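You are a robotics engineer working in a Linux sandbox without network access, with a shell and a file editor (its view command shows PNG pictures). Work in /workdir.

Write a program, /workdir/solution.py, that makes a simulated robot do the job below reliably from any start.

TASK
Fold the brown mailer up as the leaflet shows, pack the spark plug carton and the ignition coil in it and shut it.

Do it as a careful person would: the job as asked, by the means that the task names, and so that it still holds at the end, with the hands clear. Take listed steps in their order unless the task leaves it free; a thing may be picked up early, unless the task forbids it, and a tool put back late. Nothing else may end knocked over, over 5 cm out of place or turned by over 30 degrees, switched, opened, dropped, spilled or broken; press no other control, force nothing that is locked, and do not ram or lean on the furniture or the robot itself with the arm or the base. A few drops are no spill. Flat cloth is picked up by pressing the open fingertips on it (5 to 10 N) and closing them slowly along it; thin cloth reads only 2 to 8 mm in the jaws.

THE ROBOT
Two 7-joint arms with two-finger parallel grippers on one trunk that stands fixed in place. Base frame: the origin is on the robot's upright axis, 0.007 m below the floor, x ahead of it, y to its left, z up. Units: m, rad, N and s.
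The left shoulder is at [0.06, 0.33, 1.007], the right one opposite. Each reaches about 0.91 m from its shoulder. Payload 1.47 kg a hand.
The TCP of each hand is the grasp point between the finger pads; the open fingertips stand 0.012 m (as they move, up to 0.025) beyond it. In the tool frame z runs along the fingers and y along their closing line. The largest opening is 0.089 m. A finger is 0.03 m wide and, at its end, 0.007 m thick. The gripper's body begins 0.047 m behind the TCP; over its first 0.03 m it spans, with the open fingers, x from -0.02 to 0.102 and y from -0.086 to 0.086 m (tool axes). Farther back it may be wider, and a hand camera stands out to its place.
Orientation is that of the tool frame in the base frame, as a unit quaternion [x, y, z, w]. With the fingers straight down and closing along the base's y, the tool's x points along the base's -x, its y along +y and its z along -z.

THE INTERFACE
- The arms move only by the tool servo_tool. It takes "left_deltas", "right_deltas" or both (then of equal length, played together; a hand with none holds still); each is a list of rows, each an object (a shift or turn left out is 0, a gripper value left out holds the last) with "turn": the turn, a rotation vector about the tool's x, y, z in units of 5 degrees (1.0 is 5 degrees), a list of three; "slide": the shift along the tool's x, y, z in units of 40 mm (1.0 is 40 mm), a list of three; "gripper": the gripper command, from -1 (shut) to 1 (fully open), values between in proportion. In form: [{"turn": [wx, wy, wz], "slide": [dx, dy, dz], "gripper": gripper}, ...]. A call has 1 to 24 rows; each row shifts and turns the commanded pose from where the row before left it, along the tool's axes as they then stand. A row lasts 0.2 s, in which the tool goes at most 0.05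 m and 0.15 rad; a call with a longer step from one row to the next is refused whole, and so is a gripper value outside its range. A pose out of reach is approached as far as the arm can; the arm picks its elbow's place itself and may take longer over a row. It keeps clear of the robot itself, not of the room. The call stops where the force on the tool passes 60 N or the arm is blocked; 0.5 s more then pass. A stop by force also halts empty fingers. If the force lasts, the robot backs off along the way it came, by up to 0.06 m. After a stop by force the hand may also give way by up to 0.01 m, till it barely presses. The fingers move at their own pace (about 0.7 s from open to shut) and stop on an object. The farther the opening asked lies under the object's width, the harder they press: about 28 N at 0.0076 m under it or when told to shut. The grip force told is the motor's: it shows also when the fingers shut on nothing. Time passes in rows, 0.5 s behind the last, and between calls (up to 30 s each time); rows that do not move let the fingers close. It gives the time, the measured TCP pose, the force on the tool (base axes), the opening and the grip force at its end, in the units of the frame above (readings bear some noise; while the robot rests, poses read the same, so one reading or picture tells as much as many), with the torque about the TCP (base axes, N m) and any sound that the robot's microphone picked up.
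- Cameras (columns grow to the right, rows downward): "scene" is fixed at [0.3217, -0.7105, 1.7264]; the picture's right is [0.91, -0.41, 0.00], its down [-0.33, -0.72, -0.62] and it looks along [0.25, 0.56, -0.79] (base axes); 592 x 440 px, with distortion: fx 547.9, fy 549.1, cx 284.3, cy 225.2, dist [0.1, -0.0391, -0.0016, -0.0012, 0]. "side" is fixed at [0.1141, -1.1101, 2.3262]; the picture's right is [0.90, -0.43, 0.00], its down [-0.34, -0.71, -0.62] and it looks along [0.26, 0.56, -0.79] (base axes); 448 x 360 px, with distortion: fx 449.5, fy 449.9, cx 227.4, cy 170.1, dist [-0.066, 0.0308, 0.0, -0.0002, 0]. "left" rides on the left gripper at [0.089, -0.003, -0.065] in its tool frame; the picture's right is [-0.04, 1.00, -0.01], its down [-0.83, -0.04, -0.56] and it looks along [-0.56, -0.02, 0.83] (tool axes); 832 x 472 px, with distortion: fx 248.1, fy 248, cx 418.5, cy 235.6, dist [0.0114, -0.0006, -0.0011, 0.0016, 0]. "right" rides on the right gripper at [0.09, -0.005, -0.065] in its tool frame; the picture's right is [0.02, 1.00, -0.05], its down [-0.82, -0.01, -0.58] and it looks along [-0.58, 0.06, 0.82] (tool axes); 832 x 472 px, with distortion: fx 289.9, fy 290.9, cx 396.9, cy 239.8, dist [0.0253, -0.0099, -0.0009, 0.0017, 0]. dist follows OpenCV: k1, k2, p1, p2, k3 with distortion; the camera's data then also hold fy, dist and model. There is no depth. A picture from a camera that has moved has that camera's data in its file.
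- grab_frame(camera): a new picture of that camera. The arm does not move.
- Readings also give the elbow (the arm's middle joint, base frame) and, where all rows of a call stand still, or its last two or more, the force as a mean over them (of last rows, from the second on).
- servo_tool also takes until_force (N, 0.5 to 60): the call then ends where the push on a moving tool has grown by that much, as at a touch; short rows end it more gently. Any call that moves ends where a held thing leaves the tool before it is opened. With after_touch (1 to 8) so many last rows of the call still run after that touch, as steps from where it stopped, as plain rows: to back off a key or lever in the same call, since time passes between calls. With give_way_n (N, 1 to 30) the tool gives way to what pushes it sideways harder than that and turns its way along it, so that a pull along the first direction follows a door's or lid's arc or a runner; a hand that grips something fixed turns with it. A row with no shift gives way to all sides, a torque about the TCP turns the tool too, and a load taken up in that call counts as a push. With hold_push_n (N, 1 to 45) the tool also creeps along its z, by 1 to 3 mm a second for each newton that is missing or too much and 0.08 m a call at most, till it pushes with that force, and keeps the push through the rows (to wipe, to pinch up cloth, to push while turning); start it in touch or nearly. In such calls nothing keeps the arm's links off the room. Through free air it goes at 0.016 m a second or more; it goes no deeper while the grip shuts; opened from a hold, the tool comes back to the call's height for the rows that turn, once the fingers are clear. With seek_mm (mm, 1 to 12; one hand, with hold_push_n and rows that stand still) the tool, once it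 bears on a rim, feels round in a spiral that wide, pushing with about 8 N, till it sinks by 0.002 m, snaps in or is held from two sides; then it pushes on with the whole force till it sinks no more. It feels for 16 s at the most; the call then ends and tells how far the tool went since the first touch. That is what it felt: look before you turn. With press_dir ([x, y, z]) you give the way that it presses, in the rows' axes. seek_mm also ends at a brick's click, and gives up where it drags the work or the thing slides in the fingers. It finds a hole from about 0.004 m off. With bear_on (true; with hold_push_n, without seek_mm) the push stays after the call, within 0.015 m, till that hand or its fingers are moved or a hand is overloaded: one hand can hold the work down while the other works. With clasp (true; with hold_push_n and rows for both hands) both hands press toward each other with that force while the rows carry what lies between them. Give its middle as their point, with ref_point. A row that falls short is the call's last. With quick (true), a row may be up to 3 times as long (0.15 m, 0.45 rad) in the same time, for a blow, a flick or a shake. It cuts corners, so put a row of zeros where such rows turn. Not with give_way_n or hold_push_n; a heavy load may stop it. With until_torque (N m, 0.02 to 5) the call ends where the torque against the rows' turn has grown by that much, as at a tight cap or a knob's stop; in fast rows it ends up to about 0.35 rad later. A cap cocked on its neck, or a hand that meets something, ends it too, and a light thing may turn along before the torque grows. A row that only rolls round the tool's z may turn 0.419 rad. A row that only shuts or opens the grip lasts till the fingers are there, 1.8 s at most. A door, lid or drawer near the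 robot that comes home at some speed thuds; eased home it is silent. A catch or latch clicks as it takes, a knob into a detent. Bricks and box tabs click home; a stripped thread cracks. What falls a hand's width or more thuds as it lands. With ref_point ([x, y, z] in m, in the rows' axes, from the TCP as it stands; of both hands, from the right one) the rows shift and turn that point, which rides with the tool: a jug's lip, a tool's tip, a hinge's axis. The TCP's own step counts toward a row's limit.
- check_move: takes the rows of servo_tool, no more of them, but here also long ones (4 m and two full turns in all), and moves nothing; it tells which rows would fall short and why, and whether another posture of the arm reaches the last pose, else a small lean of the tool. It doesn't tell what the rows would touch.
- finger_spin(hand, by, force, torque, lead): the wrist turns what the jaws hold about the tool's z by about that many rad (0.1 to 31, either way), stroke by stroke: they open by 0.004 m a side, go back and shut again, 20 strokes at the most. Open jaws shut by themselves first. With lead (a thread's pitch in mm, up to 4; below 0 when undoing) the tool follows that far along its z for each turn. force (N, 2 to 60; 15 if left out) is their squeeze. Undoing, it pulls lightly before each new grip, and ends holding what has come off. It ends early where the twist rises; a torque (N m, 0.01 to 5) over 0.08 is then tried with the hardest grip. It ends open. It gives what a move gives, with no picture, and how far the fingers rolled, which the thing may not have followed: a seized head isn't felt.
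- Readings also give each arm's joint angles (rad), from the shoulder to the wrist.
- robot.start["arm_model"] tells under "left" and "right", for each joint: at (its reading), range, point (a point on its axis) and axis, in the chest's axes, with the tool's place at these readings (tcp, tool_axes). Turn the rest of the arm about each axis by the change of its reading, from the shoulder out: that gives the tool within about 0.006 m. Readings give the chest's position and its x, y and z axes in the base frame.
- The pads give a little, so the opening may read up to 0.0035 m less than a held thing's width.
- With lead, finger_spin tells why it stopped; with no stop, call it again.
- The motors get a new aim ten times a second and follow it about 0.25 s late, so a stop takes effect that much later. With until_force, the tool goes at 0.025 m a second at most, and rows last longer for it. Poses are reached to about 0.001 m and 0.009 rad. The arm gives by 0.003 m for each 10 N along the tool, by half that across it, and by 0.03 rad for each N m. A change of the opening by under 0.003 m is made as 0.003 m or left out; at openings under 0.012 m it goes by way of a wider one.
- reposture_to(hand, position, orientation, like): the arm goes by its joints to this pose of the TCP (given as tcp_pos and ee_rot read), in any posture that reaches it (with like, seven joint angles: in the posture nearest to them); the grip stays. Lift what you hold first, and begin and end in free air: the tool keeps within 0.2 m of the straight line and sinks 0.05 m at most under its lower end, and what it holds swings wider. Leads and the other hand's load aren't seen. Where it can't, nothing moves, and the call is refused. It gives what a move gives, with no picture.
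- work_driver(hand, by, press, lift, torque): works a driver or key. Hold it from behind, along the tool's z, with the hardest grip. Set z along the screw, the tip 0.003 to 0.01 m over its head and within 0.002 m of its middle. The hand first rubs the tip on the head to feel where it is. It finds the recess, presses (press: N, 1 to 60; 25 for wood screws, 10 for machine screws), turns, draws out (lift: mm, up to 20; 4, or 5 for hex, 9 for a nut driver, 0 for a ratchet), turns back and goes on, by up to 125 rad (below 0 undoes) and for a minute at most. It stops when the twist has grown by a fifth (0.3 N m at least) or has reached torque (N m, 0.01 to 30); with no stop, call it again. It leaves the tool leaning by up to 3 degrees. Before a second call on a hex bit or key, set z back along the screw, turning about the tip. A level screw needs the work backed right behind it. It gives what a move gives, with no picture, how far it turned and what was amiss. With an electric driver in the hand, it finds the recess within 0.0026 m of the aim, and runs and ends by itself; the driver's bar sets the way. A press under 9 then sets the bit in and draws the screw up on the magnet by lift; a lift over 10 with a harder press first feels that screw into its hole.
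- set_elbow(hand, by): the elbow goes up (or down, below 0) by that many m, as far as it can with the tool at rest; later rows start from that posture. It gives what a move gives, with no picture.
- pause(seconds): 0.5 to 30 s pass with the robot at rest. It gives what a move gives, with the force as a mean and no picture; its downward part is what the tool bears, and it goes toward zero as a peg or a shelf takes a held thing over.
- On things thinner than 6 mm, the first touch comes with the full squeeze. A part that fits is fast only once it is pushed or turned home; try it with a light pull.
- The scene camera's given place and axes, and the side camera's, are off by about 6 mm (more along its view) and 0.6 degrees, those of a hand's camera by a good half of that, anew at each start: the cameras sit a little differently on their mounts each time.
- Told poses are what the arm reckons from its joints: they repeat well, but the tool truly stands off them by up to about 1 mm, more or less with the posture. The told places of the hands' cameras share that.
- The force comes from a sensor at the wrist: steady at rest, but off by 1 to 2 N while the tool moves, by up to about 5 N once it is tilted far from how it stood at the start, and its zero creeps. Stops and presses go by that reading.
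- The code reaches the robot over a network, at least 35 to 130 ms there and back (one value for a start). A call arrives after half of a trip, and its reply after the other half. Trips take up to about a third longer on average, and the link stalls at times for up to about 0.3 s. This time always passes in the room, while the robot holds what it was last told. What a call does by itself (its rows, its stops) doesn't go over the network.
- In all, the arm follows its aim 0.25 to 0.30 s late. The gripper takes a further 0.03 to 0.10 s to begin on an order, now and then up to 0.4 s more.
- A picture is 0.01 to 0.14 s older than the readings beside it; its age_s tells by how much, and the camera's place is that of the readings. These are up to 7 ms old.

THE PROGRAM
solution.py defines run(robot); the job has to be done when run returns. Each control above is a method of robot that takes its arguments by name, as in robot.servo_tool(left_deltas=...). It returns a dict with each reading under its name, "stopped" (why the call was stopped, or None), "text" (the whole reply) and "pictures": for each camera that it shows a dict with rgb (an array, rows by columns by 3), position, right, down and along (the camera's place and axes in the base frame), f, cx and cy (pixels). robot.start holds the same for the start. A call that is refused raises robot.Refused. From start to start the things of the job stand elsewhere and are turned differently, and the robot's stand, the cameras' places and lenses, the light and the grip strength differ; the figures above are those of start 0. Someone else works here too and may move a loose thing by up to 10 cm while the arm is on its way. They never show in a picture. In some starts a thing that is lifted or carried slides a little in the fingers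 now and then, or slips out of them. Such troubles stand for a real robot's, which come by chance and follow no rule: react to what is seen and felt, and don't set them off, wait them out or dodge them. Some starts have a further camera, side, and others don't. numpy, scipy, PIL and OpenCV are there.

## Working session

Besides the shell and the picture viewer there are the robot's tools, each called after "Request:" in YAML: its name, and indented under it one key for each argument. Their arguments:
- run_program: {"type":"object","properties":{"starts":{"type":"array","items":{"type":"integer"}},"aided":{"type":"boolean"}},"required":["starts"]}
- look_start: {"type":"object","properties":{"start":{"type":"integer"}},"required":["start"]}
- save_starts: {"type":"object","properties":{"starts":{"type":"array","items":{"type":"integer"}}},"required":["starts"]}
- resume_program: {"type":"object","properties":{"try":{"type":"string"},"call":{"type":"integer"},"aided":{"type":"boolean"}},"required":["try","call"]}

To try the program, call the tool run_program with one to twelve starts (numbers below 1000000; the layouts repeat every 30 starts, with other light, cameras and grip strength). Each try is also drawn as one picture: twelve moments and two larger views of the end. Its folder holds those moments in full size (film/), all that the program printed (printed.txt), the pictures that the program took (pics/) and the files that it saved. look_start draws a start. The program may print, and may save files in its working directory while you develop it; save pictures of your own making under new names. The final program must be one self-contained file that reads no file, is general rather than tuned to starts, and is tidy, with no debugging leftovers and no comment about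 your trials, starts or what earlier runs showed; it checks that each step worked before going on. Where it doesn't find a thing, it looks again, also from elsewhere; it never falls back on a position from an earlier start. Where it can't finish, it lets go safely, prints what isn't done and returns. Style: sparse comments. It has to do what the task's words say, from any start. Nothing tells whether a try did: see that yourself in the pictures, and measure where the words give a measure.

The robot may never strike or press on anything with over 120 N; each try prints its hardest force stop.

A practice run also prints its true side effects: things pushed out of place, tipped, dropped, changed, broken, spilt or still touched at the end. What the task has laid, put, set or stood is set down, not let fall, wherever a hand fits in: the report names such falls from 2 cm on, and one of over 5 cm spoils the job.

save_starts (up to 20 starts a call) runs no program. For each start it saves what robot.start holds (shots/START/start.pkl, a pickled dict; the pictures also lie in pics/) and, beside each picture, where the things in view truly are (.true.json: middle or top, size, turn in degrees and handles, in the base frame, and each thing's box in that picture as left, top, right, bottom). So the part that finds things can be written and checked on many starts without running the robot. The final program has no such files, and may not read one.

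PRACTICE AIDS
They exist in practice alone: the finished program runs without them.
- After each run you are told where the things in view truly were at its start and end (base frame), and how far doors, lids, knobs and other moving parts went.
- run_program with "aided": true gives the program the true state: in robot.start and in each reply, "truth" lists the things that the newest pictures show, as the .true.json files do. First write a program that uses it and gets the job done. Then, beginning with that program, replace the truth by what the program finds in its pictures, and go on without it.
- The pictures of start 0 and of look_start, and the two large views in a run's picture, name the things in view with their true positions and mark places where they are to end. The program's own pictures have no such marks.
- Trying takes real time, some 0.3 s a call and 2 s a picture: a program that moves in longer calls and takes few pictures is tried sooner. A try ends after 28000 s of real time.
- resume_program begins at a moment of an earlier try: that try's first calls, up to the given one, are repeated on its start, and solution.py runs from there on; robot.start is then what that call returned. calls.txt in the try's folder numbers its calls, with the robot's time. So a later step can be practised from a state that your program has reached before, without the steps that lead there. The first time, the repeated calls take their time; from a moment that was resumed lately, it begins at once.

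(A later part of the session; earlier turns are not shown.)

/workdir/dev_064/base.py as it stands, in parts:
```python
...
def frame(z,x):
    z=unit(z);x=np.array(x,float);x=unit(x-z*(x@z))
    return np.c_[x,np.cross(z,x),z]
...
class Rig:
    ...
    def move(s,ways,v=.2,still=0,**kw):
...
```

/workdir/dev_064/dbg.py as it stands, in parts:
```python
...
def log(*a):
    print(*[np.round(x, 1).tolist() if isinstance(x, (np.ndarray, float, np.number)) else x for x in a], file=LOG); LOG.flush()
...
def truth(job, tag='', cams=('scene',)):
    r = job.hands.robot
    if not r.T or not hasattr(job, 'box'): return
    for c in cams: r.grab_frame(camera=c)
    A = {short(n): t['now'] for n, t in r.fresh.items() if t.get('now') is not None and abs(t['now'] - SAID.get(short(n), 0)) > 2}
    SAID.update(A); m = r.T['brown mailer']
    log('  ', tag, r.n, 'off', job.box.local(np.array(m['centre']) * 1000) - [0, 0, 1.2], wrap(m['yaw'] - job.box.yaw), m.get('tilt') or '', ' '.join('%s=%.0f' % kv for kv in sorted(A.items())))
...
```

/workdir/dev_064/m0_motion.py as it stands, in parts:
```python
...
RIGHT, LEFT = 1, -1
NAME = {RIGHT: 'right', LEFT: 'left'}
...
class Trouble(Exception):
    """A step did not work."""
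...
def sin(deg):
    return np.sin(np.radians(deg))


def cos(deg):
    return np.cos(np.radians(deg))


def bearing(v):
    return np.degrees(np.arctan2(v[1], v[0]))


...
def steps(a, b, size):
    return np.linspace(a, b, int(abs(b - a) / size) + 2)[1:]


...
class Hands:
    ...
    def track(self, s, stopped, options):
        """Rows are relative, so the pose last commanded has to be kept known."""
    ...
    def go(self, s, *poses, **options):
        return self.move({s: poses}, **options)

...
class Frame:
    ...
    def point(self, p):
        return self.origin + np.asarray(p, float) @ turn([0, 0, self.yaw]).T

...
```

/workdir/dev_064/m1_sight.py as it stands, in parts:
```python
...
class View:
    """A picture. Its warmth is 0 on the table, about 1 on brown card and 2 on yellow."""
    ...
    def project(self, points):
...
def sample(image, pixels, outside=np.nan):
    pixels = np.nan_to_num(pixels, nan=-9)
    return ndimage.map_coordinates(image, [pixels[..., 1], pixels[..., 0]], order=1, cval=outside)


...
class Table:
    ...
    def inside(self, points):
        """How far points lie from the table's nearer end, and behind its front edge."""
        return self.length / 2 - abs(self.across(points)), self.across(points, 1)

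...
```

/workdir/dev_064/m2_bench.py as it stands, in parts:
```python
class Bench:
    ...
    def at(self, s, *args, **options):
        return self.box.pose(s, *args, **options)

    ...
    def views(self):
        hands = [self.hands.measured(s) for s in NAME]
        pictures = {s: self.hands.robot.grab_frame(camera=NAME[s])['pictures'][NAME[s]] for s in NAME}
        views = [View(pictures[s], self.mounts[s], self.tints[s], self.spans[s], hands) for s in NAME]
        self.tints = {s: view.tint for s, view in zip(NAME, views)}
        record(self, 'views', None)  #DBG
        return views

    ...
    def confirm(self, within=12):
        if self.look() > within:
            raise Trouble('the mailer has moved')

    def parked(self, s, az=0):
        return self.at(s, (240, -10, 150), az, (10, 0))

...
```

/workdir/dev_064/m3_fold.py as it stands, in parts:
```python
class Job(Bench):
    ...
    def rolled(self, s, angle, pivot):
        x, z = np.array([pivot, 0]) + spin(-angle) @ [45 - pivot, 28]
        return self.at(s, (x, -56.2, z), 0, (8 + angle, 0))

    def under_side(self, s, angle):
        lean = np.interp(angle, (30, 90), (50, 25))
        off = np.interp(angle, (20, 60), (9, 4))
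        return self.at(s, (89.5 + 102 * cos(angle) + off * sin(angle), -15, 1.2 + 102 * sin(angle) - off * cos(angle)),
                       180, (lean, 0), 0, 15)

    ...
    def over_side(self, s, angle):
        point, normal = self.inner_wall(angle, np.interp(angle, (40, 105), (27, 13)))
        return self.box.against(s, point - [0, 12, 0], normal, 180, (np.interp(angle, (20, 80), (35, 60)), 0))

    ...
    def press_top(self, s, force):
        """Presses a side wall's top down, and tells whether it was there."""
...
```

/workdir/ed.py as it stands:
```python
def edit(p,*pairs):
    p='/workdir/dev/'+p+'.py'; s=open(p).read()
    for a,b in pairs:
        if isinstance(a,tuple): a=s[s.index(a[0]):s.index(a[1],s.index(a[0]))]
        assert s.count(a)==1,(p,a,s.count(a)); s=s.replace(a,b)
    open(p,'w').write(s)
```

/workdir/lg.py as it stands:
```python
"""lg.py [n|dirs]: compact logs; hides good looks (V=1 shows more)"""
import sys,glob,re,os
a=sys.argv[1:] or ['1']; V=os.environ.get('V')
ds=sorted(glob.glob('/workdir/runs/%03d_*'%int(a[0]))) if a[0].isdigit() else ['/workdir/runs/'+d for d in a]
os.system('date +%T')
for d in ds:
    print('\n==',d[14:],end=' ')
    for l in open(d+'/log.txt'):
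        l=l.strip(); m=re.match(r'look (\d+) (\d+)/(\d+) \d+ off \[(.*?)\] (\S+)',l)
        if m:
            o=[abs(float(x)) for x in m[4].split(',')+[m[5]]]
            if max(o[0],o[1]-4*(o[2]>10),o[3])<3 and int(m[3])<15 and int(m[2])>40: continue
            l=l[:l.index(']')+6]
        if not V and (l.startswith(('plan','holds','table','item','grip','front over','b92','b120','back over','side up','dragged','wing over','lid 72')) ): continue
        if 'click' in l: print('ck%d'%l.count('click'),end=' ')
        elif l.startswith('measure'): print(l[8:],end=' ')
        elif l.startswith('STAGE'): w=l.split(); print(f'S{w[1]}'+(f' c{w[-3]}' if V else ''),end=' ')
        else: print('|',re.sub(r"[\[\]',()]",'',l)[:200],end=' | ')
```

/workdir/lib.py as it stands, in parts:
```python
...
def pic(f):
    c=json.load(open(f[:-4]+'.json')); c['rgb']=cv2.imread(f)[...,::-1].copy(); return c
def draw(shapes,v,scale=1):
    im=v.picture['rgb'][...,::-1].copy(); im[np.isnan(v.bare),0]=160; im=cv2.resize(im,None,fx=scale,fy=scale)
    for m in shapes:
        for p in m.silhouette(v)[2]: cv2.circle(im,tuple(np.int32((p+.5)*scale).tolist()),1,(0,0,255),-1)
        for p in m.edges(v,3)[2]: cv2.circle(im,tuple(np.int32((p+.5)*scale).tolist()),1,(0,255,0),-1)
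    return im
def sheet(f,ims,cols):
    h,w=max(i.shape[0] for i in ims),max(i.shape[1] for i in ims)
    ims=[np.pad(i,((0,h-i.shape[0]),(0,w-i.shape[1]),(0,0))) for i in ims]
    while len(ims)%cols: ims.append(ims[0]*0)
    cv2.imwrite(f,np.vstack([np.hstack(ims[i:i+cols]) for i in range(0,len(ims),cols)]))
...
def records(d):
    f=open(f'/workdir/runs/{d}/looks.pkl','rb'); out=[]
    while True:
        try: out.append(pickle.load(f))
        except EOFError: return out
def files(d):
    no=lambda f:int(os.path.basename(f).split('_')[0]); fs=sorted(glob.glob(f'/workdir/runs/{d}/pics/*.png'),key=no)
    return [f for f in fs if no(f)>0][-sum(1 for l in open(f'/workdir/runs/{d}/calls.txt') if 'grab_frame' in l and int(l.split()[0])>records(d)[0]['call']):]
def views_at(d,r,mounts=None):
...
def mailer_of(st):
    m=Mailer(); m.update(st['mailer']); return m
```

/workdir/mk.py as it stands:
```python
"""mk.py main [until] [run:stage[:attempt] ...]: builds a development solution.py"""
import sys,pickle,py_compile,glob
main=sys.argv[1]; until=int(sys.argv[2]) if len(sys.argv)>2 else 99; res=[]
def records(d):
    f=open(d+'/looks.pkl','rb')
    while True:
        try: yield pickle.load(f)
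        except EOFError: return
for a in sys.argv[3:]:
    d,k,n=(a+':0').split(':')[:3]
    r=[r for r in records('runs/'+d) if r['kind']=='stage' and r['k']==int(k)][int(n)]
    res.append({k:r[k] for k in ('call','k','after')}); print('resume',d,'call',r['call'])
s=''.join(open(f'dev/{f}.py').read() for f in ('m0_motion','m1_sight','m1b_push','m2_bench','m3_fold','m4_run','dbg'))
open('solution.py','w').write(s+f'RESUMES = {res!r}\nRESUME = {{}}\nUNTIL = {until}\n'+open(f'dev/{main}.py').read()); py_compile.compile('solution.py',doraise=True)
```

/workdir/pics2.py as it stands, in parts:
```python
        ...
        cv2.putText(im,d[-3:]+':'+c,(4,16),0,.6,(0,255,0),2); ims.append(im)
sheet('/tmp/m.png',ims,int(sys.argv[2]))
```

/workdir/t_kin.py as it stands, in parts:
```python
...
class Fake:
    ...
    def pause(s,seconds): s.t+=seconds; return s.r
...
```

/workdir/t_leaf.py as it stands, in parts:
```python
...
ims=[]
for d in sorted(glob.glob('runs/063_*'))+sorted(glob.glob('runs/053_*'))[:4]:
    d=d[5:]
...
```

```bash
cd /workdir && cat > t_flat.py <<'E'
from lib import *
ims=[]
for d in sorted(glob.glob('runs/063_*')):
    d=d[5:]; rs=records(d); c0=rs[0]['call']
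    calls=[int(l.split()[0]) for l in open(f'runs/{d}/calls.txt') if 'grab_frame' in l and int(l.split()[0])>c0]
    for l in open(f'runs/{d}/log.txt'):
        if 'side up' in l:
            c=int(l.split()[2]); f=files(d)[calls.index(c)]; s=RIGHT if 'right' in f else LEFT
            st=[r for r in rs if r['call']<c][-1]['after']; box=mailer_of(st).frame()
            pose=box.pose(s,(89.5+102*cos(100)+4*sin(100),-15,1.2+102*sin(100)-4*cos(100)),180,(25,0),0,15)
            v=View(pic(f),np.array(st['mounts'][s]),st['tints'][s],st['spans'][s],[pose])
            P=v.project(box.point([(s*x,y,2) for x in range(130,171,5) for y in range(26,47,5)]))
            w=sample(v.warmth,P); print(d[-3:],c,s,np.mean(w>.5).round(2),np.isnan(w).mean().round(2),np.nanmedian(w).round(2))
            im=draw([],v)
            for p in P: cv2.circle(im,tuple(np.int32(p).tolist()),1,(0,0,255),-1)
            ims.append(im[100:420,240:600])
sheet('/tmp/m.png',ims[:8],4)
E
python3 t_flat.py; cat t_meas.py
```

```text
120 310 -1 0.0 0.84 0.06
120 343 1 0.0 0.51 -0.0
120 418 1 0.0 1.0 nan
123 285 -1 0.0 0.4 0.06
123 314 1 0.0 0.4 0.01
124 303 -1 0.0 0.38 0.05
124 331 1 0.0 0.67 0.0
140 463 -1 0.0 0.11 0.02
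140 495 1 0.0 0.04 0.02
143 258 -1 0.0 0.07 0.01
143 331 -1 0.0 1.0 nan
143 362 1 0.0 0.44 0.05
146 255 -1 0.0 0.13 0.04
146 283 1 0.0 0.51 0.01
148 315 -1 0.0 0.47 0.01
148 343 1 0.0 0.13 0.01
149 276 -1 0.0 0.27 -0.13
149 305 1 0.0 0.22 0.1
"""t_meas.py run...: replays recorded measures through the real look; prints measured/true(margin)"""
from lib import *
exec(open('dev/m2_bench.py').read()); exec(re.search(r'TRUE = .*?(?=class Counter)',open('dev/dbg.py').read(),re.S)[0])
for d in sys.argv[1:]:
  out=[d]
  for r in [r for r in records(d) if r.get('panels')][:int(os.environ.get('N',99))]:
    V=views_at(d,r); b=Bench.__new__(Bench); b.mailer=m=mailer_of(r['before']); b.loose=r['before']['loose']; b.views=lambda:V
    try: b.look(*r['panels'])
    except Trouble: out.append('FAIL')
    for p in r['panels']:
        a=m[p]; A,sc=m.measure(V,p); mar=sc.max()-sc[abs(A-m[p])>14].max(); m[p]=a
        out.append('%s %.0f%s(%.0f)'%(short(TRUE[p]),a,'/%.0f'%r['truth'][TRUE[p]]['now'] if TRUE[p] in r['fresh'] else '',mar))
  print(' '.join(out),flush=True)/workdir/t_flat.py:13: RuntimeWarning: All-NaN slice encountered
  w=sample(v.warmth,P); print(d[-3:],c,s,np.mean(w>.5).round(2),np.isnan(w).mean().round(2),np.nanmedian(w).round(2))
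```

View /tmp/m.png

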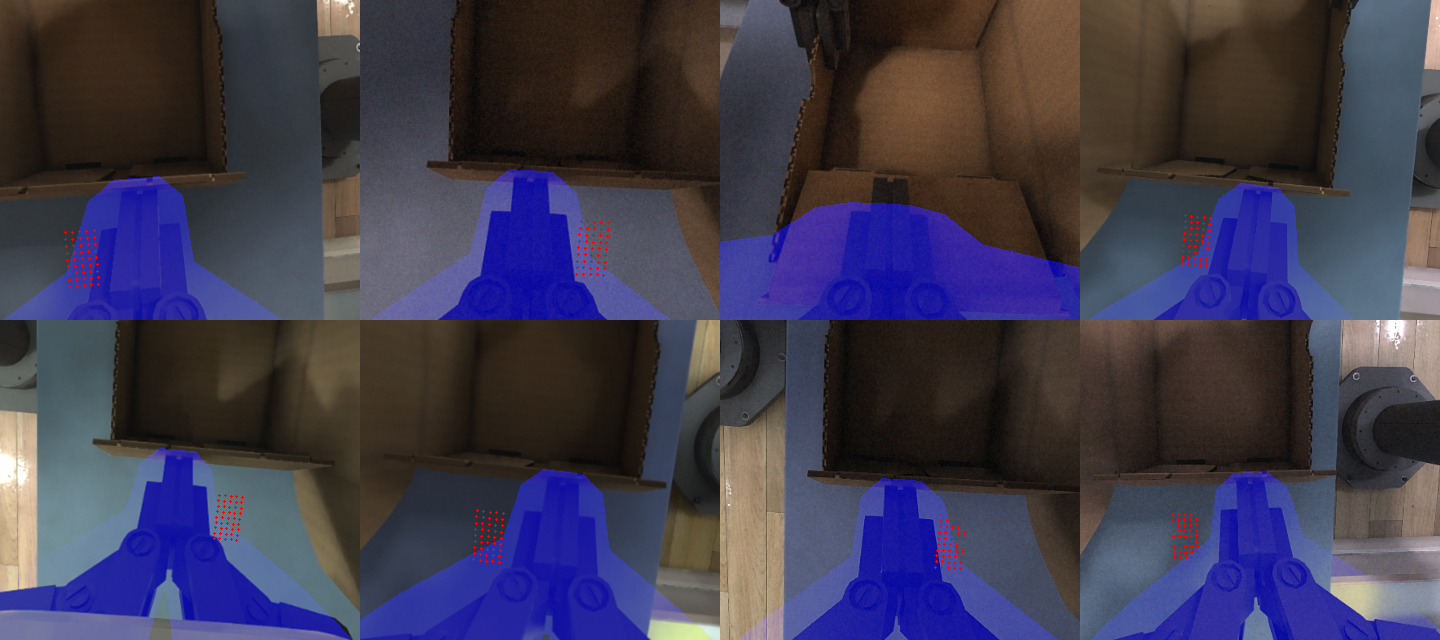

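```bash
cd /workdir && python3 - <<'E'
from ed import edit
edit('m0_motion',
("""            for s in ways:
                self.track(s, stopped, options)""","""            for s in NAME if stopped else ways:
                self.track(s, stopped, options)"""),
("self.robot.pause(seconds=seconds)","self.robot.pause(seconds=min(seconds, 30))"))
edit('m1_sight',("panel[0]), 116, 2)","panel[0]), 105, 2)"))
edit('m3_fold',
(("    GOOD = {","    def expect"),"""    LEAST = {'front': 76, 'back': 76, 'front ear': 66, 'back ear': 66, 'outer': 84, 'tuck': 28, 'wing': 80}

    def stands(self, *panels):
        return all(self.mailer[panel] >= (self.LEAST.get(panel) or self.LEAST[panel[0]]) for panel in panels)

"""),
(("    def raise_side(self, s):","    def raise_side_again"),'''    def lies_flat(self, s):
        view = self.views()[s == LEFT]
        warmth = sample(view.warmth, view.project(self.box.point(np.mgrid[120:161:5, 26:51:4, 2:3].reshape(3, -1).T * [s, 1, 1])))
        log('flat', np.sum(warmth > .5), np.sum(warmth < .5))  #DBG
        return np.sum(warmth > .5) > np.sum(warmth < .5)

    def raise_side(self, s):
        """One hand tips the mailer by its front wall, so that the other gets under the side wall."""
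        hands = self.hands
        pivot = 90 if self.mailer['outer', -s] > 45 else 204
        beside = lambda z: self.at(s, (225, -15, z), 180, (50, 0), 0, 15)
        for lift in (50, 58):
            hands.move({-s: [self.rolled(-s, bearing([pivot + 204, lift]), pivot)], s: [beside(90), beside(28)]}, settle=2)
            truth(self, 'rolled', ('scene', NAME[s]))  #DBG
            hands.go(s, self.under_side(s, 20))
            hands.go(-s, self.rolled(-s, 0, pivot), speed=60)
            hands.go(s, *[self.under_side(s, a) for a in steps(20, 100, 10)], speed=100, settle=3)
            truth(self, 'side up', ('scene', NAME[s]))  #DBG
            if not self.lies_flat(s):
                break
            hands.go(s, self.parked(s, 180))
            self.confirm()
        else:
            raise Trouble('the finger did not get under the side wall')
        hands.go(s, *[self.over_side(s, a) for a in steps(20, 115, 10)], speed=80)

'''),
("low = self.mailer['outer', s] - 12","low = min(self.mailer['outer', s], 52) - 12"),
("""                hands.go(s, beside(97, 46, 1), beside(91, 44, 1), speed=100)
            hands.go(-s, inside(76""","""                hands.go(s, beside(142, 58, -1), beside(127, 44, 1), beside(91, 44, 1), speed=80)
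            hands.go(-s, inside(76"""),
("""            pressed = hands.clicks < 2 and self.press_top(s, 17 + 2 * extra)
            if hands.clicks >= 2 or not pressed:
""","""            if not self.press_top(s, 24 + 2 * extra) or hands.clicks >= 2:
"""),
("at(76, 36), speed=12","at(74.5, 30), speed=12"),
("""        for attempt in range(5):
            try:
                stage(attempt)""","""        for attempt in range(7):
            try:
                stage(min(attempt, 3))"""))
E
sed -n 1,16p dev/m3_fold.py; for r in 120 123 124 140 143 146 148 149; do python3 t_meas.py 063_start$r & done; wait
```

```text
class Job(Bench):
    """The folding. Places are in the mailer's frame, for the right hand; s mirrors them."""

    LEAST = {'front': 76, 'back': 76, 'front ear': 66, 'back ear': 66, 'outer': 84, 'tuck': 28, 'wing': 80}

    def stands(self, *panels):
        return all(self.mailer[panel] >= (self.LEAST.get(panel) or self.LEAST[panel[0]]) for panel in panels)

    def expect(self, *panels):
        self.inspect(*panels)
        if not self.stands(*panels):
            raise Trouble('the fold stands at ' + ' and '.join(f'{self.mailer[panel]:.0f}' for panel in panels) + ' degrees')

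    def nearer_hand(self):
063_start149 bw 24/23(167) fw 86/88(95) bw 90(358) rbe 80/80(21) rfe 84/86(10) lbe 80/80(14) lfe 86/88(9) low 90/90(161) row 90/90(134) tf 40/41(124) rlw 86/90(14) llw 87/91(14) l 90(523)
063_start146 bw 23/22(156) fw 87/88(107) bw 91(317) rbe 80/79(17) rfe 88/86(13) lbe 80/81(13) lfe 84/86(11) low 90/90(164) row 90/90(135) tf 39/40(120) rlw 86/89(17) llw 85/87(13) l 92/91(381)
063_start123 bw 23/23(194) fw 87/88(101) bw 91(342) rbe 80/80(21) rfe 84/87(14) lbe 78/81(14) lfe 86/87(16) low 90/90(194) row 92/90(192) tf 37/38(142) rlw 91/93(15) llw 89/90(17) l 94/91(301)
063_start148 bw 23/23(234) fw 86/90(96) bw 93(312) rbe 80/80(5) rfe 84/88(8) lbe 80/79(14) lfe 86/87(12) low 90/90(149) row 92/90(211) tf 39/41(149) rlw 89/90(16) llw 89/92(15) l 90/91(437)
063_start124 bw 23/23(179) fw 87/87(104) bw 90(355) rbe 78/80(15) rfe 84/87(18) lbe 76/80(7) lfe 82/86(16) low 90/90(187) row 90/90(203) tf 39/41(101) rlw 88/92(8) llw 87/92(17) l 92(482)
063_start143 bw 24/23(176) fw 85/86(88) bw 91(286) rbe 78/79(21) rfe 86/87(18) lbe 78/78(16) lfe 88/87(12) low 98/44(0) low 50/44(62) low 52/44(43) low 90/90(180) row 92/90(188) tf 38/42(48) rlw 88/92(23) llw 88/90(30) l 92(292)
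063_start120 bw 23/23(208) fw 90/92(95) bw 93(315) rbe 80/81(18) rfe 82/86(15) lbe 80/80(14) lfe 86/87(20) low 90/90(231) row 52/50(105) row 46/50(66) row 52/50(134) row 90/90(224) tf 39/40(142) rlw 87/92(14) llw 89/90(19) l 92/91(338)
063_start140 bw 23/23(193) fw 105/84(14) fw 87/84(78) fw 106/84(6) fw 90/92(66) bw 89(343) rbe 78/79(18) rfe 84/87(7) lbe 80/79(8) lfe 86/88(11) low 90/90(183) row 92/90(193) tf 42/43(70) rlw 94/96(14) llw 86/88(19) l 90(437)
```

```bash
cd /workdir && python3 - <<'E'
from ed import edit
edit('m1_sight',("panel[0]), 105, 2)","panel[0]), 97, 2)"))
E
for r in 140 143 123; do python3 t_meas.py 063_start$r & done; wait; sed -i "s/'front over',/'front over','ear over','rolled','flat',/" lg.py; python3 mk.py x_all
```

```text
063_start123 bw 23/23(194) fw 87/88(252) bw 91(350) rbe 80/80(22) rfe 84/87(23) lbe 78/81(14) lfe 86/87(18) low 90/90(194) row 92/90(159) tf 37/38(142) rlw 91/93(12) llw 89/90(20) l 96/91(252)
063_start143 bw 24/23(176) fw 85/86(156) bw 91(286) rbe 78/79(23) rfe 86/87(16) lbe 78/78(13) lfe 88/87(14) low 96/44(19) low 50/44(61) low 52/44(44) low 90/90(179) row 92/90(186) tf 38/42(48) rlw 88/92(23) llw 88/90(28) l 92(292)
063_start140 bw 23/23(193) fw 98/84(164) fw 87/84(76) fw 97/84(159) fw 90/92(69) bw 89(337) rbe 78/79(17) rfe 84/87(19) lbe 80/79(9) lfe 86/88(11) low 90/90(183) row 92/90(195) tf 42/43(70) rlw 94/96(14) llw 86/88(24) l 90(437)
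```

Request:
run_program:
  starts: [152,158,163,143,120,140]
  aided: true

```text
start 152: the program ran to its end; ended at 971 s after 621 calls; force stops 0; side effects: none; picture: runs/065_start152/film.png
truly, at the start (base frame, m): brown mailer middle [0.584, -0.009, 0.75], turned -131.0 degrees; spark plug carton middle [0.643, 0.188, 0.761], turned 7.0 degrees; brown mailer inside top [0.587, -0.012, 0.751], turned -131.0 degrees; ignition coil middle [0.555, -0.271, 0.759], turned 22.0 degrees; brown mailer right inner wall middle [0.467, -0.142, 0.75], turned to 0.0 degrees (shut 90.0, open 0.0); brown mailer right wall top middle [0.487, -0.12, 0.75], turned to 0.0 degrees (shut 90.0, open 0.0); brown mailer right outer wall middle [0.507, -0.097, 0.75], turned to -0.0 degrees (shut 90.0, open 0.0); brown mailer right front ear middle [0.449, -0.039, 0.75], turned to -0.0 degrees (shut 90.0, open 0.0); brown mailer right back ear middle [0.572, -0.147, 0.75], turned to 0.0 degrees (shut 90.0, open 0.0); brown mailer front wall middle [0.522, 0.046, 0.75], turned to 0.0 degrees (shut 90.0, open 0.0); brown mailer left front ear middle [0.596, 0.129, 0.75], turned to -0.0 degrees (shut 90.0, open 0.0); brown mailer right lid wing middle [0.644, -0.195, 0.75], turned to 0.0 degrees (shut 90.0, open 0.0); brown mailer back wall middle [0.647, -0.064, 0.75], turned to -0.0 degrees (shut 90.0, open 0.0); brown mailer left outer wall middle [0.661, 0.079, 0.75], turned to -0.0 degrees (shut 90.0, open 0.0); brown mailer left wall top middle [0.681, 0.101, 0.75], turned to 0.0 degrees (shut 90.0, open 0.0); brown mailer left inner wall middle [0.701, 0.124, 0.75], turned to 0.0 degrees (shut 90.0, open 0.0)
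truly, at the end (base frame, m): brown mailer middle [0.546, 0.049, 0.75], turned -84.0 degrees; spark plug carton middle [0.552, 0.079, 0.764], turned -174.0 degrees; brown mailer inside top [0.55, 0.05, 0.751], turned -84.0 degrees; ignition coil middle [0.559, 0.023, 0.762], turned -173.0 degrees; brown mailer right wall top middle [0.555, -0.037, 0.804], turned to 93.5 degrees (shut 90.0, open 0.0); brown mailer left wall top middle [0.538, 0.136, 0.804], turned to 93.5 degrees (shut 90.0, open 0.0); brown mailer right lid wing middle [0.554, -0.03, 0.782], turned to 91.6 degrees (shut 90.0, open 0.0); brown mailer left lid wing middle [0.538, 0.128, 0.782], turned to 90.8 degrees (shut 90.0, open 0.0); brown mailer right outer wall middle [0.556, -0.04, 0.777], turned to 89.5 degrees (shut 90.0, open 0.0); brown mailer left outer wall middle [0.537, 0.139, 0.777], turned to 89.5 degrees (shut 90.0, open 0.0); brown mailer right inner wall middle [0.555, -0.034, 0.777], turned to 85.7 degrees (shut 90.0, open 0.0); brown mailer right front ear middle [0.524, -0.04, 0.776], turned to 89.5 degrees (shut 90.0, open 0.0); brown mailer left front ear middle [0.506, 0.132, 0.776], turned to 89.5 degrees (shut 90.0, open 0.0); brown mailer left inner wall middle [0.538, 0.132, 0.777], turned to 85.7 degrees (shut 90.0, open 0.0); brown mailer right back ear middle [0.586, -0.034, 0.775], turned to 89.5 degrees (shut 90.0, open 0.0); brown mailer left back ear middle [0.568, 0.139, 0.775], turned to 89.5 degrees (shut 90.0, open 0.0)
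truly, parts that move: brown mailer right inner wall turns from 90 (shut) to 0 (open) degrees: 0 at the start, 0 to 107 on the way, 85.7 at the end; brown mailer right wall top turns from 90 (shut) to 0 (open) degrees: 0 at the start, 0 to 101.1 on the way, 93.5 at the end; brown mailer right outer wall turns from 90 (shut) to 0 (open) degrees: -0 at the start, -0 to 90.5 on the way, 89.5 at the end; brown mailer right front ear turns from 90 (shut) to 0 (open) degrees: -0 at the start, -22 to 148.6 on the way, 89.5 at the end; brown mailer right back ear turns from 90 (shut) to 0 (open) degrees: 0 at the start, -31.5 to 139.8 on the way, 89.5 at the end; brown mailer front wall turns from 90 (shut) to 0 (open) degrees: 0 at the start, 0 to 145.3 on the way, 89.2 at the end; brown mailer left front ear turns from 90 (shut) to 0 (open) degrees: -0 at the start, -22 to 152.7 on the way, 89.5 at the end; brown mailer right lid wing turns from 90 (shut) to 0 (open) degrees: 0 at the start, 0 to 155.7 on the way, 91.6 at the end
crease the back wall: a move was stopped: stopped in row 5 (right hand): the held thing left the tool; the commanded pose is now the measured one
crease the back wall: a move was stopped: stopped in row 7 (left hand): the held thing left the tool; the commanded pose is now the measured one
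The mailer is folded, packed and shut.

start 158: the program ran to its end; ended at 758 s after 463 calls; force stops 0; side effects: none; picture: runs/065_start158/film.png
truly, at the start (base frame, m): brown mailer middle [0.582, -0.1, 0.74], turned -33.0 degrees; spark plug carton middle [0.531, -0.436, 0.753], turned 13.0 degrees; brown mailer inside top [0.584, -0.097, 0.741], turned -33.0 degrees; ignition coil middle [0.541, 0.256, 0.749], turned -146.0 degrees; brown mailer left back ear middle [0.534, 0.03, 0.74], turned to 0.0 degrees (shut 90.0, open 0.0); brown mailer left lid wing middle [0.59, 0.095, 0.74], turned to 0.0 degrees (shut 90.0, open 0.0); brown mailer front wall middle [0.537, -0.169, 0.74], turned to 0.0 degrees (shut 90.0, open 0.0); brown mailer left inner wall middle [0.434, -0.003, 0.74], turned to -0.0 degrees (shut 90.0, open 0.0); brown mailer left wall top middle [0.459, -0.019, 0.74], turned to -0.0 degrees (shut 90.0, open 0.0); brown mailer left outer wall middle [0.484, -0.036, 0.74], turned to -0.0 degrees (shut 90.0, open 0.0); brown mailer left front ear middle [0.444, -0.108, 0.74], turned to -0.0 degrees (shut 90.0, open 0.0); brown mailer right front ear middle [0.63, -0.23, 0.74], turned to -0.0 degrees (shut 90.0, open 0.0); brown mailer back wall middle [0.628, -0.03, 0.74], turned to -0.0 degrees (shut 90.0, open 0.0); brown mailer lid middle [0.673, 0.039, 0.74], turned to -0.0 degrees (shut 90.0, open 0.0); brown mailer tuck flap middle [0.716, 0.104, 0.74], turned to -0.0 degrees (shut 90.0, open 0.0); brown mailer right outer wall middle [0.68, -0.164, 0.74], turned to -0.0 degrees (shut 90.0, open 0.0)
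truly, at the end (base frame, m): brown mailer middle [0.558, -0.08, 0.74], turned -95.0 degrees; brown mailer inside top [0.562, -0.08, 0.741], turned -95.0 degrees; ignition coil middle [0.57, -0.054, 0.752], turned -4.0 degrees; brown mailer left wall top middle [0.566, 0.007, 0.795], turned to 81.8 degrees (shut 90.0, open 0.0); brown mailer right wall top middle [0.55, -0.166, 0.794], turned to 93.5 degrees (shut 90.0, open 0.0); brown mailer left lid wing middle [0.565, -0.001, 0.772], turned to 92.8 degrees (shut 90.0, open 0.0); brown mailer right lid wing middle [0.55, -0.159, 0.772], turned to 88.9 degrees (shut 90.0, open 0.0); brown mailer left outer wall middle [0.566, 0.01, 0.767], turned to 89.5 degrees (shut 90.0, open 0.0); brown mailer right outer wall middle [0.55, -0.169, 0.767], turned to 89.5 degrees (shut 90.0, open 0.0); brown mailer left inner wall middle [0.565, 0.004, 0.768], turned to 97.4 degrees (shut 90.0, open 0.0); brown mailer left front ear middle [0.534, 0.01, 0.766], turned to 89.5 degrees (shut 90.0, open 0.0); brown mailer right inner wall middle [0.55, -0.163, 0.767], turned to 85.8 degrees (shut 90.0, open 0.0); brown mailer left back ear middle [0.597, 0.004, 0.765], turned to 89.5 degrees (shut 90.0, open 0.0); brown mailer right back ear middle [0.581, -0.169, 0.765], turned to 89.5 degrees (shut 90.0, open 0.0); brown mailer lid middle [0.558, -0.08, 0.792], turned to 91.4 degrees (shut 90.0, open 0.0); brown mailer front wall middle [0.502, -0.075, 0.767], turned to 89.3 degrees (shut 90.0, open 0.0)
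truly, parts that move: brown mailer left back ear turns from 90 (shut) to 0 (open) degrees: 0 at the start, -31.9 to 141.3 on the way, 89.5 at the end; brown mailer left lid wing turns from 90 (shut) to 0 (open) degrees: 0 at the start, 0 to 157.6 on the way, 92.8 at the end; brown mailer front wall turns from 90 (shut) to 0 (open) degrees: 0 at the start, -2.9 to 149.3 on the way, 89.3 at the end; brown mailer left inner wall turns from 90 (shut) to 0 (open) degrees: -0 at the start, -0 to 112.2 on the way, 97.4 at the end; brown mailer left wall top turns from 90 (shut) to 0 (open) degrees: -0 at the start, -0.2 to 81.9 on the way, 81.8 at the end; brown mailer left outer wall turns from 90 (shut) to 0 (open) degrees: -0 at the start, -0 to 90.6 on the way, 89.5 at the end; brown mailer left front ear turns from 90 (shut) to 0 (open) degrees: -0 at the start, -33.3 to 150.7 on the way, 89.5 at the end; brown mailer right front ear turns from 90 (shut) to 0 (open) degrees: -0 at the start, -33.3 to 151.1 on the way, 89.5 at the end
The mailer is folded, packed and shut.

start 163: the program ran to its end; ended at 1211 s after 763 calls; force stops 0; side effects: none; picture: runs/065_start163/film.png
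truly, at the start (base frame, m): brown mailer middle [0.621, -0.115, 0.736], turned 20.0 degrees; spark plug carton middle [0.566, 0.208, 0.747], turned 23.0 degrees; brown mailer inside top [0.619, -0.111, 0.737], turned 20.0 degrees; ignition coil middle [0.642, -0.445, 0.747], turned 112.0 degrees; brown mailer left inner wall middle [0.455, -0.176, 0.736], turned to -0.0 degrees (shut 90.0, open 0.0); brown mailer left wall top middle [0.483, -0.166, 0.736], turned to -0.0 degrees (shut 90.0, open 0.0); brown mailer left outer wall middle [0.511, -0.155, 0.736], turned to -0.0 degrees (shut 90.0, open 0.0); brown mailer left lid wing middle [0.469, 0.008, 0.736], turned to 0.0 degrees (shut 90.0, open 0.0); brown mailer left front ear middle [0.545, -0.23, 0.736], turned to -0.0 degrees (shut 90.0, open 0.0); brown mailer tuck flap middle [0.536, 0.114, 0.736], turned to -0.0 degrees (shut 90.0, open 0.0); brown mailer left back ear middle [0.488, -0.076, 0.736], turned to 0.0 degrees (shut 90.0, open 0.0); brown mailer lid middle [0.563, 0.041, 0.736], turned to -0.0 degrees (shut 90.0, open 0.0); brown mailer back wall middle [0.592, -0.036, 0.736], turned to -0.0 degrees (shut 90.0, open 0.0); brown mailer front wall middle [0.649, -0.193, 0.736], turned to 0.0 degrees (shut 90.0, open 0.0); brown mailer right lid wing middle [0.656, 0.077, 0.736], turned to 0.0 degrees (shut 90.0, open 0.0)
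truly, at the end (base frame, m): brown mailer middle [0.552, -0.073, 0.736], turned -93.0 degrees; spark plug carton middle [0.561, -0.043, 0.749], turned 178.0 degrees; brown mailer inside top [0.556, -0.073, 0.737], turned -93.0 degrees; ignition coil middle [0.558, -0.102, 0.749], turned 178.0 degrees; brown mailer left wall top middle [0.556, 0.014, 0.791], turned to 85.0 degrees (shut 90.0, open 0.0); brown mailer right wall top middle [0.548, -0.16, 0.79], turned to 93.6 degrees (shut 90.0, open 0.0); brown mailer left lid wing middle [0.556, 0.007, 0.768], turned to 89.5 degrees (shut 90.0, open 0.0); brown mailer right lid wing middle [0.548, -0.152, 0.768], turned to 91.8 degrees (shut 90.0, open 0.0); brown mailer left outer wall middle [0.557, 0.017, 0.763], turned to 89.5 degrees (shut 90.0, open 0.0); brown mailer right outer wall middle [0.548, -0.163, 0.763], turned to 89.5 degrees (shut 90.0, open 0.0); brown mailer left front ear middle [0.525, 0.015, 0.762], turned to 89.5 degrees (shut 90.0, open 0.0); brown mailer left inner wall middle [0.556, 0.01, 0.764], turned to 94.2 degrees (shut 90.0, open 0.0); brown mailer right front ear middle [0.516, -0.158, 0.762], turned to 89.5 degrees (shut 90.0, open 0.0); brown mailer right inner wall middle [0.548, -0.157, 0.763], turned to 85.7 degrees (shut 90.0, open 0.0); brown mailer left back ear middle [0.587, 0.012, 0.761], turned to 89.5 degrees (shut 90.0, open 0.0); brown mailer right back ear middle [0.579, -0.161, 0.761], turned to 89.5 degrees (shut 90.0, open 0.0)
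truly, parts that move: brown mailer left inner wall turns from 90 (shut) to 0 (open) degrees: -0 at the start, -0.4 to 120.2 on the way, 94.2 at the end; brown mailer left wall top turns from 90 (shut) to 0 (open) degrees: -0 at the start, -0.4 to 85.5 on the way, 85 at the end; brown mailer left outer wall turns from 90 (shut) to 0 (open) degrees: -0 at the start, -0.1 to 91.1 on the way, 89.5 at the end; brown mailer left lid wing turns from 90 (shut) to 0 (open) degrees: 0 at the start, 0 to 152.1 on the way, 89.5 at the end; brown mailer left front ear turns from 90 (shut) to 0 (open) degrees: -0 at the start, -44.4 to 151.6 on the way, 89.5 at the end; brown mailer tuck flap turns from 90 (shut) to 0 (open) degrees: -0 at the start, -0.1 to 119.5 on the way, 88.4 at the end; brown mailer left back ear turns from 90 (shut) to 0 (open) degrees: 0 at the start, -35.5 to 139.5 on the way, 89.5 at the end; brown mailer lid turns from 90 (shut) to 0 (open) degrees: -0 at the start, -5.2 to 91.2 on the way, 91.2 at the end
fold the left side wall: the fold stands at 54 degrees
The mailer is folded, packed and shut.

start 143: the program ran to its end; ended at 832 s after 518 calls; force stops 0; side effects: none; picture: runs/065_start143/film.png
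truly, at the start (base frame, m): brown mailer middle [0.518, 0.278, 0.746], turned -56.0 degrees; spark plug carton middle [0.343, 0.642, 0.757], turned 69.0 degrees; brown mailer inside top [0.521, 0.28, 0.747], turned -56.0 degrees; ignition coil middle [0.841, 0.071, 0.755], turned 174.0 degrees; brown mailer left inner wall middle [0.419, 0.424, 0.746], turned to 0.0 degrees (shut 90.0, open 0.0); brown mailer left wall top middle [0.436, 0.399, 0.746], turned to 0.0 degrees (shut 90.0, open 0.0); brown mailer left outer wall middle [0.452, 0.375, 0.746], turned to -0.0 degrees (shut 90.0, open 0.0); brown mailer left front ear middle [0.388, 0.324, 0.746], turned to -0.0 degrees (shut 90.0, open 0.0); brown mailer left back ear middle [0.523, 0.416, 0.746], turned to 0.0 degrees (shut 90.0, open 0.0); brown mailer left lid wing middle [0.6, 0.454, 0.746], turned to 0.0 degrees (shut 90.0, open 0.0); brown mailer front wall middle [0.449, 0.231, 0.746], turned to 0.0 degrees (shut 90.0, open 0.0); brown mailer back wall middle [0.587, 0.325, 0.746], turned to -0.0 degrees (shut 90.0, open 0.0); brown mailer lid middle [0.655, 0.371, 0.746], turned to -0.0 degrees (shut 90.0, open 0.0)
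truly, at the end (base frame, m): brown mailer middle [0.589, 0.196, 0.746], turned -90.0 degrees; spark plug carton middle [0.595, 0.226, 0.759], turned -179.0 degrees; brown mailer inside top [0.593, 0.196, 0.747], turned -90.0 degrees; ignition coil middle [0.597, 0.169, 0.758], turned 2.0 degrees; brown mailer right wall top middle [0.589, 0.109, 0.8], turned to 93.5 degrees (shut 90.0, open 0.0); brown mailer left wall top middle [0.589, 0.283, 0.8], turned to 82.9 degrees (shut 90.0, open 0.0); brown mailer right lid wing middle [0.588, 0.118, 0.778], turned to 93.0 degrees (shut 90.0, open 0.0); brown mailer right outer wall middle [0.589, 0.107, 0.773], turned to 89.5 degrees (shut 90.0, open 0.0); brown mailer left lid wing middle [0.588, 0.276, 0.778], turned to 90.2 degrees (shut 90.0, open 0.0); brown mailer right inner wall middle [0.589, 0.113, 0.773], turned to 85.7 degrees (shut 90.0, open 0.0); brown mailer right front ear middle [0.557, 0.11, 0.772], turned to 89.5 degrees (shut 90.0, open 0.0); brown mailer left outer wall middle [0.589, 0.286, 0.773], turned to 89.5 degrees (shut 90.0, open 0.0); brown mailer left inner wall middle [0.589, 0.28, 0.774], turned to 96.3 degrees (shut 90.0, open 0.0); brown mailer left front ear middle [0.557, 0.283, 0.772], turned to 89.5 degrees (shut 90.0, open 0.0); brown mailer right back ear middle [0.62, 0.11, 0.771], turned to 89.5 degrees (shut 90.0, open 0.0); brown mailer left back ear middle [0.62, 0.283, 0.771], turned to 89.5 degrees (shut 90.0, open 0.0)
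truly, parts that move: brown mailer left inner wall turns from 90 (shut) to 0 (open) degrees: 0 at the start, -0.1 to 116.7 on the way, 96.3 at the end; brown mailer left wall top turns from 90 (shut) to 0 (open) degrees: 0 at the start, -0.2 to 83 on the way, 82.9 at the end; brown mailer left outer wall turns from 90 (shut) to 0 (open) degrees: -0 at the start, -0 to 90.6 on the way, 89.5 at the end; brown mailer left front ear turns from 90 (shut) to 0 (open) degrees: -0 at the start, -26.5 to 152.3 on the way, 89.5 at the end; brown mailer left back ear turns from 90 (shut) to 0 (open) degrees: 0 at the start, -31.8 to 140.2 on the way, 89.5 at the end; brown mailer left lid wing turns from 90 (shut) to 0 (open) degrees: 0 at the start, 0 to 156.3 on the way, 90.2 at the end; brown mailer front wall turns from 90 (shut) to 0 (open) degrees: 0 at the start, 0 to 146.9 on the way, 89.1 at the end; brown mailer back wall turns from 90 (shut) to 0 (open) degrees: -0 at the start, -0 to 151.1 on the way, 91.3 at the end
crease the back wall: the coil has moved
The mailer is folded, packed and shut.

start 120: the program ran to its end; ended at 981 s after 621 calls; force stops 0; side effects: none; picture: runs/065_start120/film.png
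truly, at the start (base frame, m): brown mailer middle [0.604, -0.085, 0.748], turned -70.0 degrees; spark plug carton middle [0.578, 0.23, 0.761], turned 85.0 degrees; brown mailer inside top [0.608, -0.084, 0.749], turned -70.0 degrees; ignition coil middle [0.575, -0.403, 0.757], turned -80.0 degrees; brown mailer right front ear middle [0.565, -0.218, 0.748], turned to -0.0 degrees (shut 90.0, open 0.0); brown mailer left inner wall middle [0.543, 0.08, 0.748], turned to 0.0 degrees (shut 90.0, open 0.0); brown mailer left front ear middle [0.488, -0.009, 0.748], turned to -0.0 degrees (shut 90.0, open 0.0); brown mailer left wall top middle [0.553, 0.053, 0.748], turned to 0.0 degrees (shut 90.0, open 0.0); brown mailer left outer wall middle [0.563, 0.024, 0.748], turned to -0.0 degrees (shut 90.0, open 0.0); brown mailer right inner wall middle [0.665, -0.251, 0.748], turned to 0.0 degrees (shut 90.0, open 0.0); brown mailer right wall top middle [0.655, -0.223, 0.748], turned to 0.0 degrees (shut 90.0, open 0.0); brown mailer right outer wall middle [0.644, -0.195, 0.748], turned to -0.0 degrees (shut 90.0, open 0.0); brown mailer front wall middle [0.526, -0.114, 0.748], turned to 0.0 degrees (shut 90.0, open 0.0); brown mailer left back ear middle [0.642, 0.047, 0.748], turned to 0.0 degrees (shut 90.0, open 0.0); brown mailer right back ear middle [0.719, -0.161, 0.748], turned to 0.0 degrees (shut 90.0, open 0.0); brown mailer back wall middle [0.682, -0.056, 0.748], turned to -0.0 degrees (shut 90.0, open 0.0)
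truly, at the end (base frame, m): brown mailer middle [0.552, -0.056, 0.748], turned -90.0 degrees; spark plug carton middle [0.558, -0.026, 0.763], turned 180.0 degrees; brown mailer inside top [0.556, -0.056, 0.749], turned -90.0 degrees; ignition coil middle [0.56, -0.084, 0.76], turned 2.0 degrees; brown mailer right wall top middle [0.552, -0.143, 0.802], turned to 93.5 degrees (shut 90.0, open 0.0); brown mailer left wall top middle [0.552, 0.031, 0.803], turned to 87.8 degrees (shut 90.0, open 0.0); brown mailer right lid wing middle [0.551, -0.135, 0.78], turned to 93.5 degrees (shut 90.0, open 0.0); brown mailer left lid wing middle [0.552, 0.023, 0.78], turned to 90.8 degrees (shut 90.0, open 0.0); brown mailer right outer wall middle [0.552, -0.146, 0.776], turned to 89.5 degrees (shut 90.0, open 0.0); brown mailer left outer wall middle [0.552, 0.033, 0.776], turned to 89.5 degrees (shut 90.0, open 0.0); brown mailer right front ear middle [0.52, -0.143, 0.774], turned to 89.5 degrees (shut 90.0, open 0.0); brown mailer left inner wall middle [0.552, 0.027, 0.776], turned to 91.5 degrees (shut 90.0, open 0.0); brown mailer right inner wall middle [0.552, -0.14, 0.776], turned to 85.8 degrees (shut 90.0, open 0.0); brown mailer right back ear middle [0.583, -0.143, 0.774], turned to 89.5 degrees (shut 90.0, open 0.0); brown mailer left back ear middle [0.583, 0.03, 0.774], turned to 89.5 degrees (shut 90.0, open 0.0); brown mailer lid middle [0.552, -0.056, 0.8], turned to 91.3 degrees (shut 90.0, open 0.0)
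truly, parts that move: brown mailer right front ear turns from 90 (shut) to 0 (open) degrees: -0 at the start, -41.6 to 150.1 on the way, 89.5 at the end; brown mailer left inner wall turns from 90 (shut) to 0 (open) degrees: 0 at the start, 0 to 109.7 on the way, 91.5 at the end; brown mailer left front ear turns from 90 (shut) to 0 (open) degrees: -0 at the start, -41.6 to 150.5 on the way, 89.5 at the end; brown mailer left wall top turns from 90 (shut) to 0 (open) degrees: 0 at the start, -0.2 to 91.2 on the way, 87.8 at the end; brown mailer left outer wall turns from 90 (shut) to 0 (open) degrees: -0 at the start, -0 to 90.5 on the way, 89.5 at the end; brown mailer right inner wall turns from 90 (shut) to 0 (open) degrees: 0 at the start, 0 to 108.8 on the way, 85.8 at the end; brown mailer right wall top turns from 90 (shut) to 0 (open) degrees: 0 at the start, 0 to 101 on the way, 93.5 at the end; brown mailer right outer wall turns from 90 (shut) to 0 (open) degrees: -0 at the start, -0 to 90.5 on the way, 89.5 at the end
pack the carton: the carton has moved
The mailer is folded, packed and shut.

start 140: the program ran to its end; ended at 911 s after 529 calls; force stops 0; side effects: none; picture: runs/065_start140/film.png
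truly, at the start (base frame, m): brown mailer middle [0.618, -0.2, 0.744], turned -6.0 degrees; spark plug carton middle [0.802, 0.123, 0.757], turned -142.0 degrees; brown mailer inside top [0.618, -0.196, 0.745], turned -6.0 degrees; ignition coil middle [0.611, -0.387, 0.754], turned 83.0 degrees; brown mailer left front ear middle [0.499, -0.271, 0.744], turned to -0.0 degrees (shut 90.0, open 0.0); brown mailer left inner wall middle [0.442, -0.183, 0.744], turned to -0.0 degrees (shut 90.0, open 0.0); brown mailer left lid wing middle [0.535, -0.024, 0.744], turned to 0.0 degrees (shut 90.0, open 0.0); brown mailer left wall top middle [0.471, -0.186, 0.744], turned to -0.0 degrees (shut 90.0, open 0.0); brown mailer left outer wall middle [0.501, -0.189, 0.744], turned to -0.0 degrees (shut 90.0, open 0.0); brown mailer front wall middle [0.609, -0.283, 0.744], turned to 0.0 degrees (shut 90.0, open 0.0); brown mailer left back ear middle [0.515, -0.107, 0.744], turned to 0.0 degrees (shut 90.0, open 0.0); brown mailer lid middle [0.634, -0.035, 0.744], turned to -0.0 degrees (shut 90.0, open 0.0); brown mailer tuck flap middle [0.642, 0.043, 0.744], turned to -0.0 degrees (shut 90.0, open 0.0); brown mailer back wall middle [0.626, -0.117, 0.744], turned to -0.0 degrees (shut 90.0, open 0.0); brown mailer right front ear middle [0.72, -0.293, 0.744], turned to -0.0 degrees (shut 90.0, open 0.0); brown mailer right outer wall middle [0.734, -0.212, 0.744], turned to -0.0 degrees (shut 90.0, open 0.0)
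truly, at the end (base frame, m): brown mailer middle [0.55, -0.094, 0.744], turned -92.0 degrees; spark plug carton middle [0.557, -0.064, 0.759], turned 178.0 degrees; brown mailer inside top [0.554, -0.094, 0.745], turned -92.0 degrees; ignition coil middle [0.554, -0.121, 0.756], turned 179.0 degrees; brown mailer left wall top middle [0.552, -0.007, 0.798], turned to 93.5 degrees (shut 90.0, open 0.0); brown mailer right wall top middle [0.547, -0.181, 0.798], turned to 93.5 degrees (shut 90.0, open 0.0); brown mailer left lid wing middle [0.552, -0.014, 0.776], turned to 88.9 degrees (shut 90.0, open 0.0); brown mailer right lid wing middle [0.547, -0.173, 0.776], turned to 92.9 degrees (shut 90.0, open 0.0); brown mailer right outer wall middle [0.547, -0.184, 0.771], turned to 89.5 degrees (shut 90.0, open 0.0); brown mailer left outer wall middle [0.552, -0.004, 0.771], turned to 89.5 degrees (shut 90.0, open 0.0); brown mailer left front ear middle [0.521, -0.006, 0.77], turned to 89.5 degrees (shut 90.0, open 0.0); brown mailer right front ear middle [0.515, -0.18, 0.77], turned to 89.5 degrees (shut 90.0, open 0.0); brown mailer right inner wall middle [0.547, -0.177, 0.771], turned to 85.7 degrees (shut 90.0, open 0.0); brown mailer left inner wall middle [0.552, -0.01, 0.771], turned to 85.8 degrees (shut 90.0, open 0.0); brown mailer right back ear middle [0.578, -0.182, 0.769], turned to 89.5 degrees (shut 90.0, open 0.0); brown mailer left back ear middle [0.583, -0.008, 0.769], turned to 89.5 degrees (shut 90.0, open 0.0)
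truly, parts that move: brown mailer left front ear turns from 90 (shut) to 0 (open) degrees: -0 at the start, -22 to 150.4 on the way, 89.5 at the end; brown mailer left inner wall turns from 90 (shut) to 0 (open) degrees: -0 at the start, -0 to 108.6 on the way, 85.8 at the end; brown mailer left lid wing turns from 90 (shut) to 0 (open) degrees: 0 at the start, 0 to 149 on the way, 88.9 at the end; brown mailer left wall top turns from 90 (shut) to 0 (open) degrees: -0 at the start, -0.2 to 99 on the way, 93.5 at the end; brown mailer left outer wall turns from 90 (shut) to 0 (open) degrees: -0 at the start, -0 to 90.5 on the way, 89.5 at the end; brown mailer front wall turns from 90 (shut) to 0 (open) degrees: 0 at the start, -0.3 to 145.2 on the way, 89.3 at the end; brown mailer left back ear turns from 90 (shut) to 0 (open) degrees: 0 at the start, -33.2 to 140.7 on the way, 89.5 at the end; brown mailer lid turns from 90 (shut) to 0 (open) degrees: -0 at the start, -4.6 to 91.2 on the way, 91.2 at the end
The mailer is folded, packed and shut.
```

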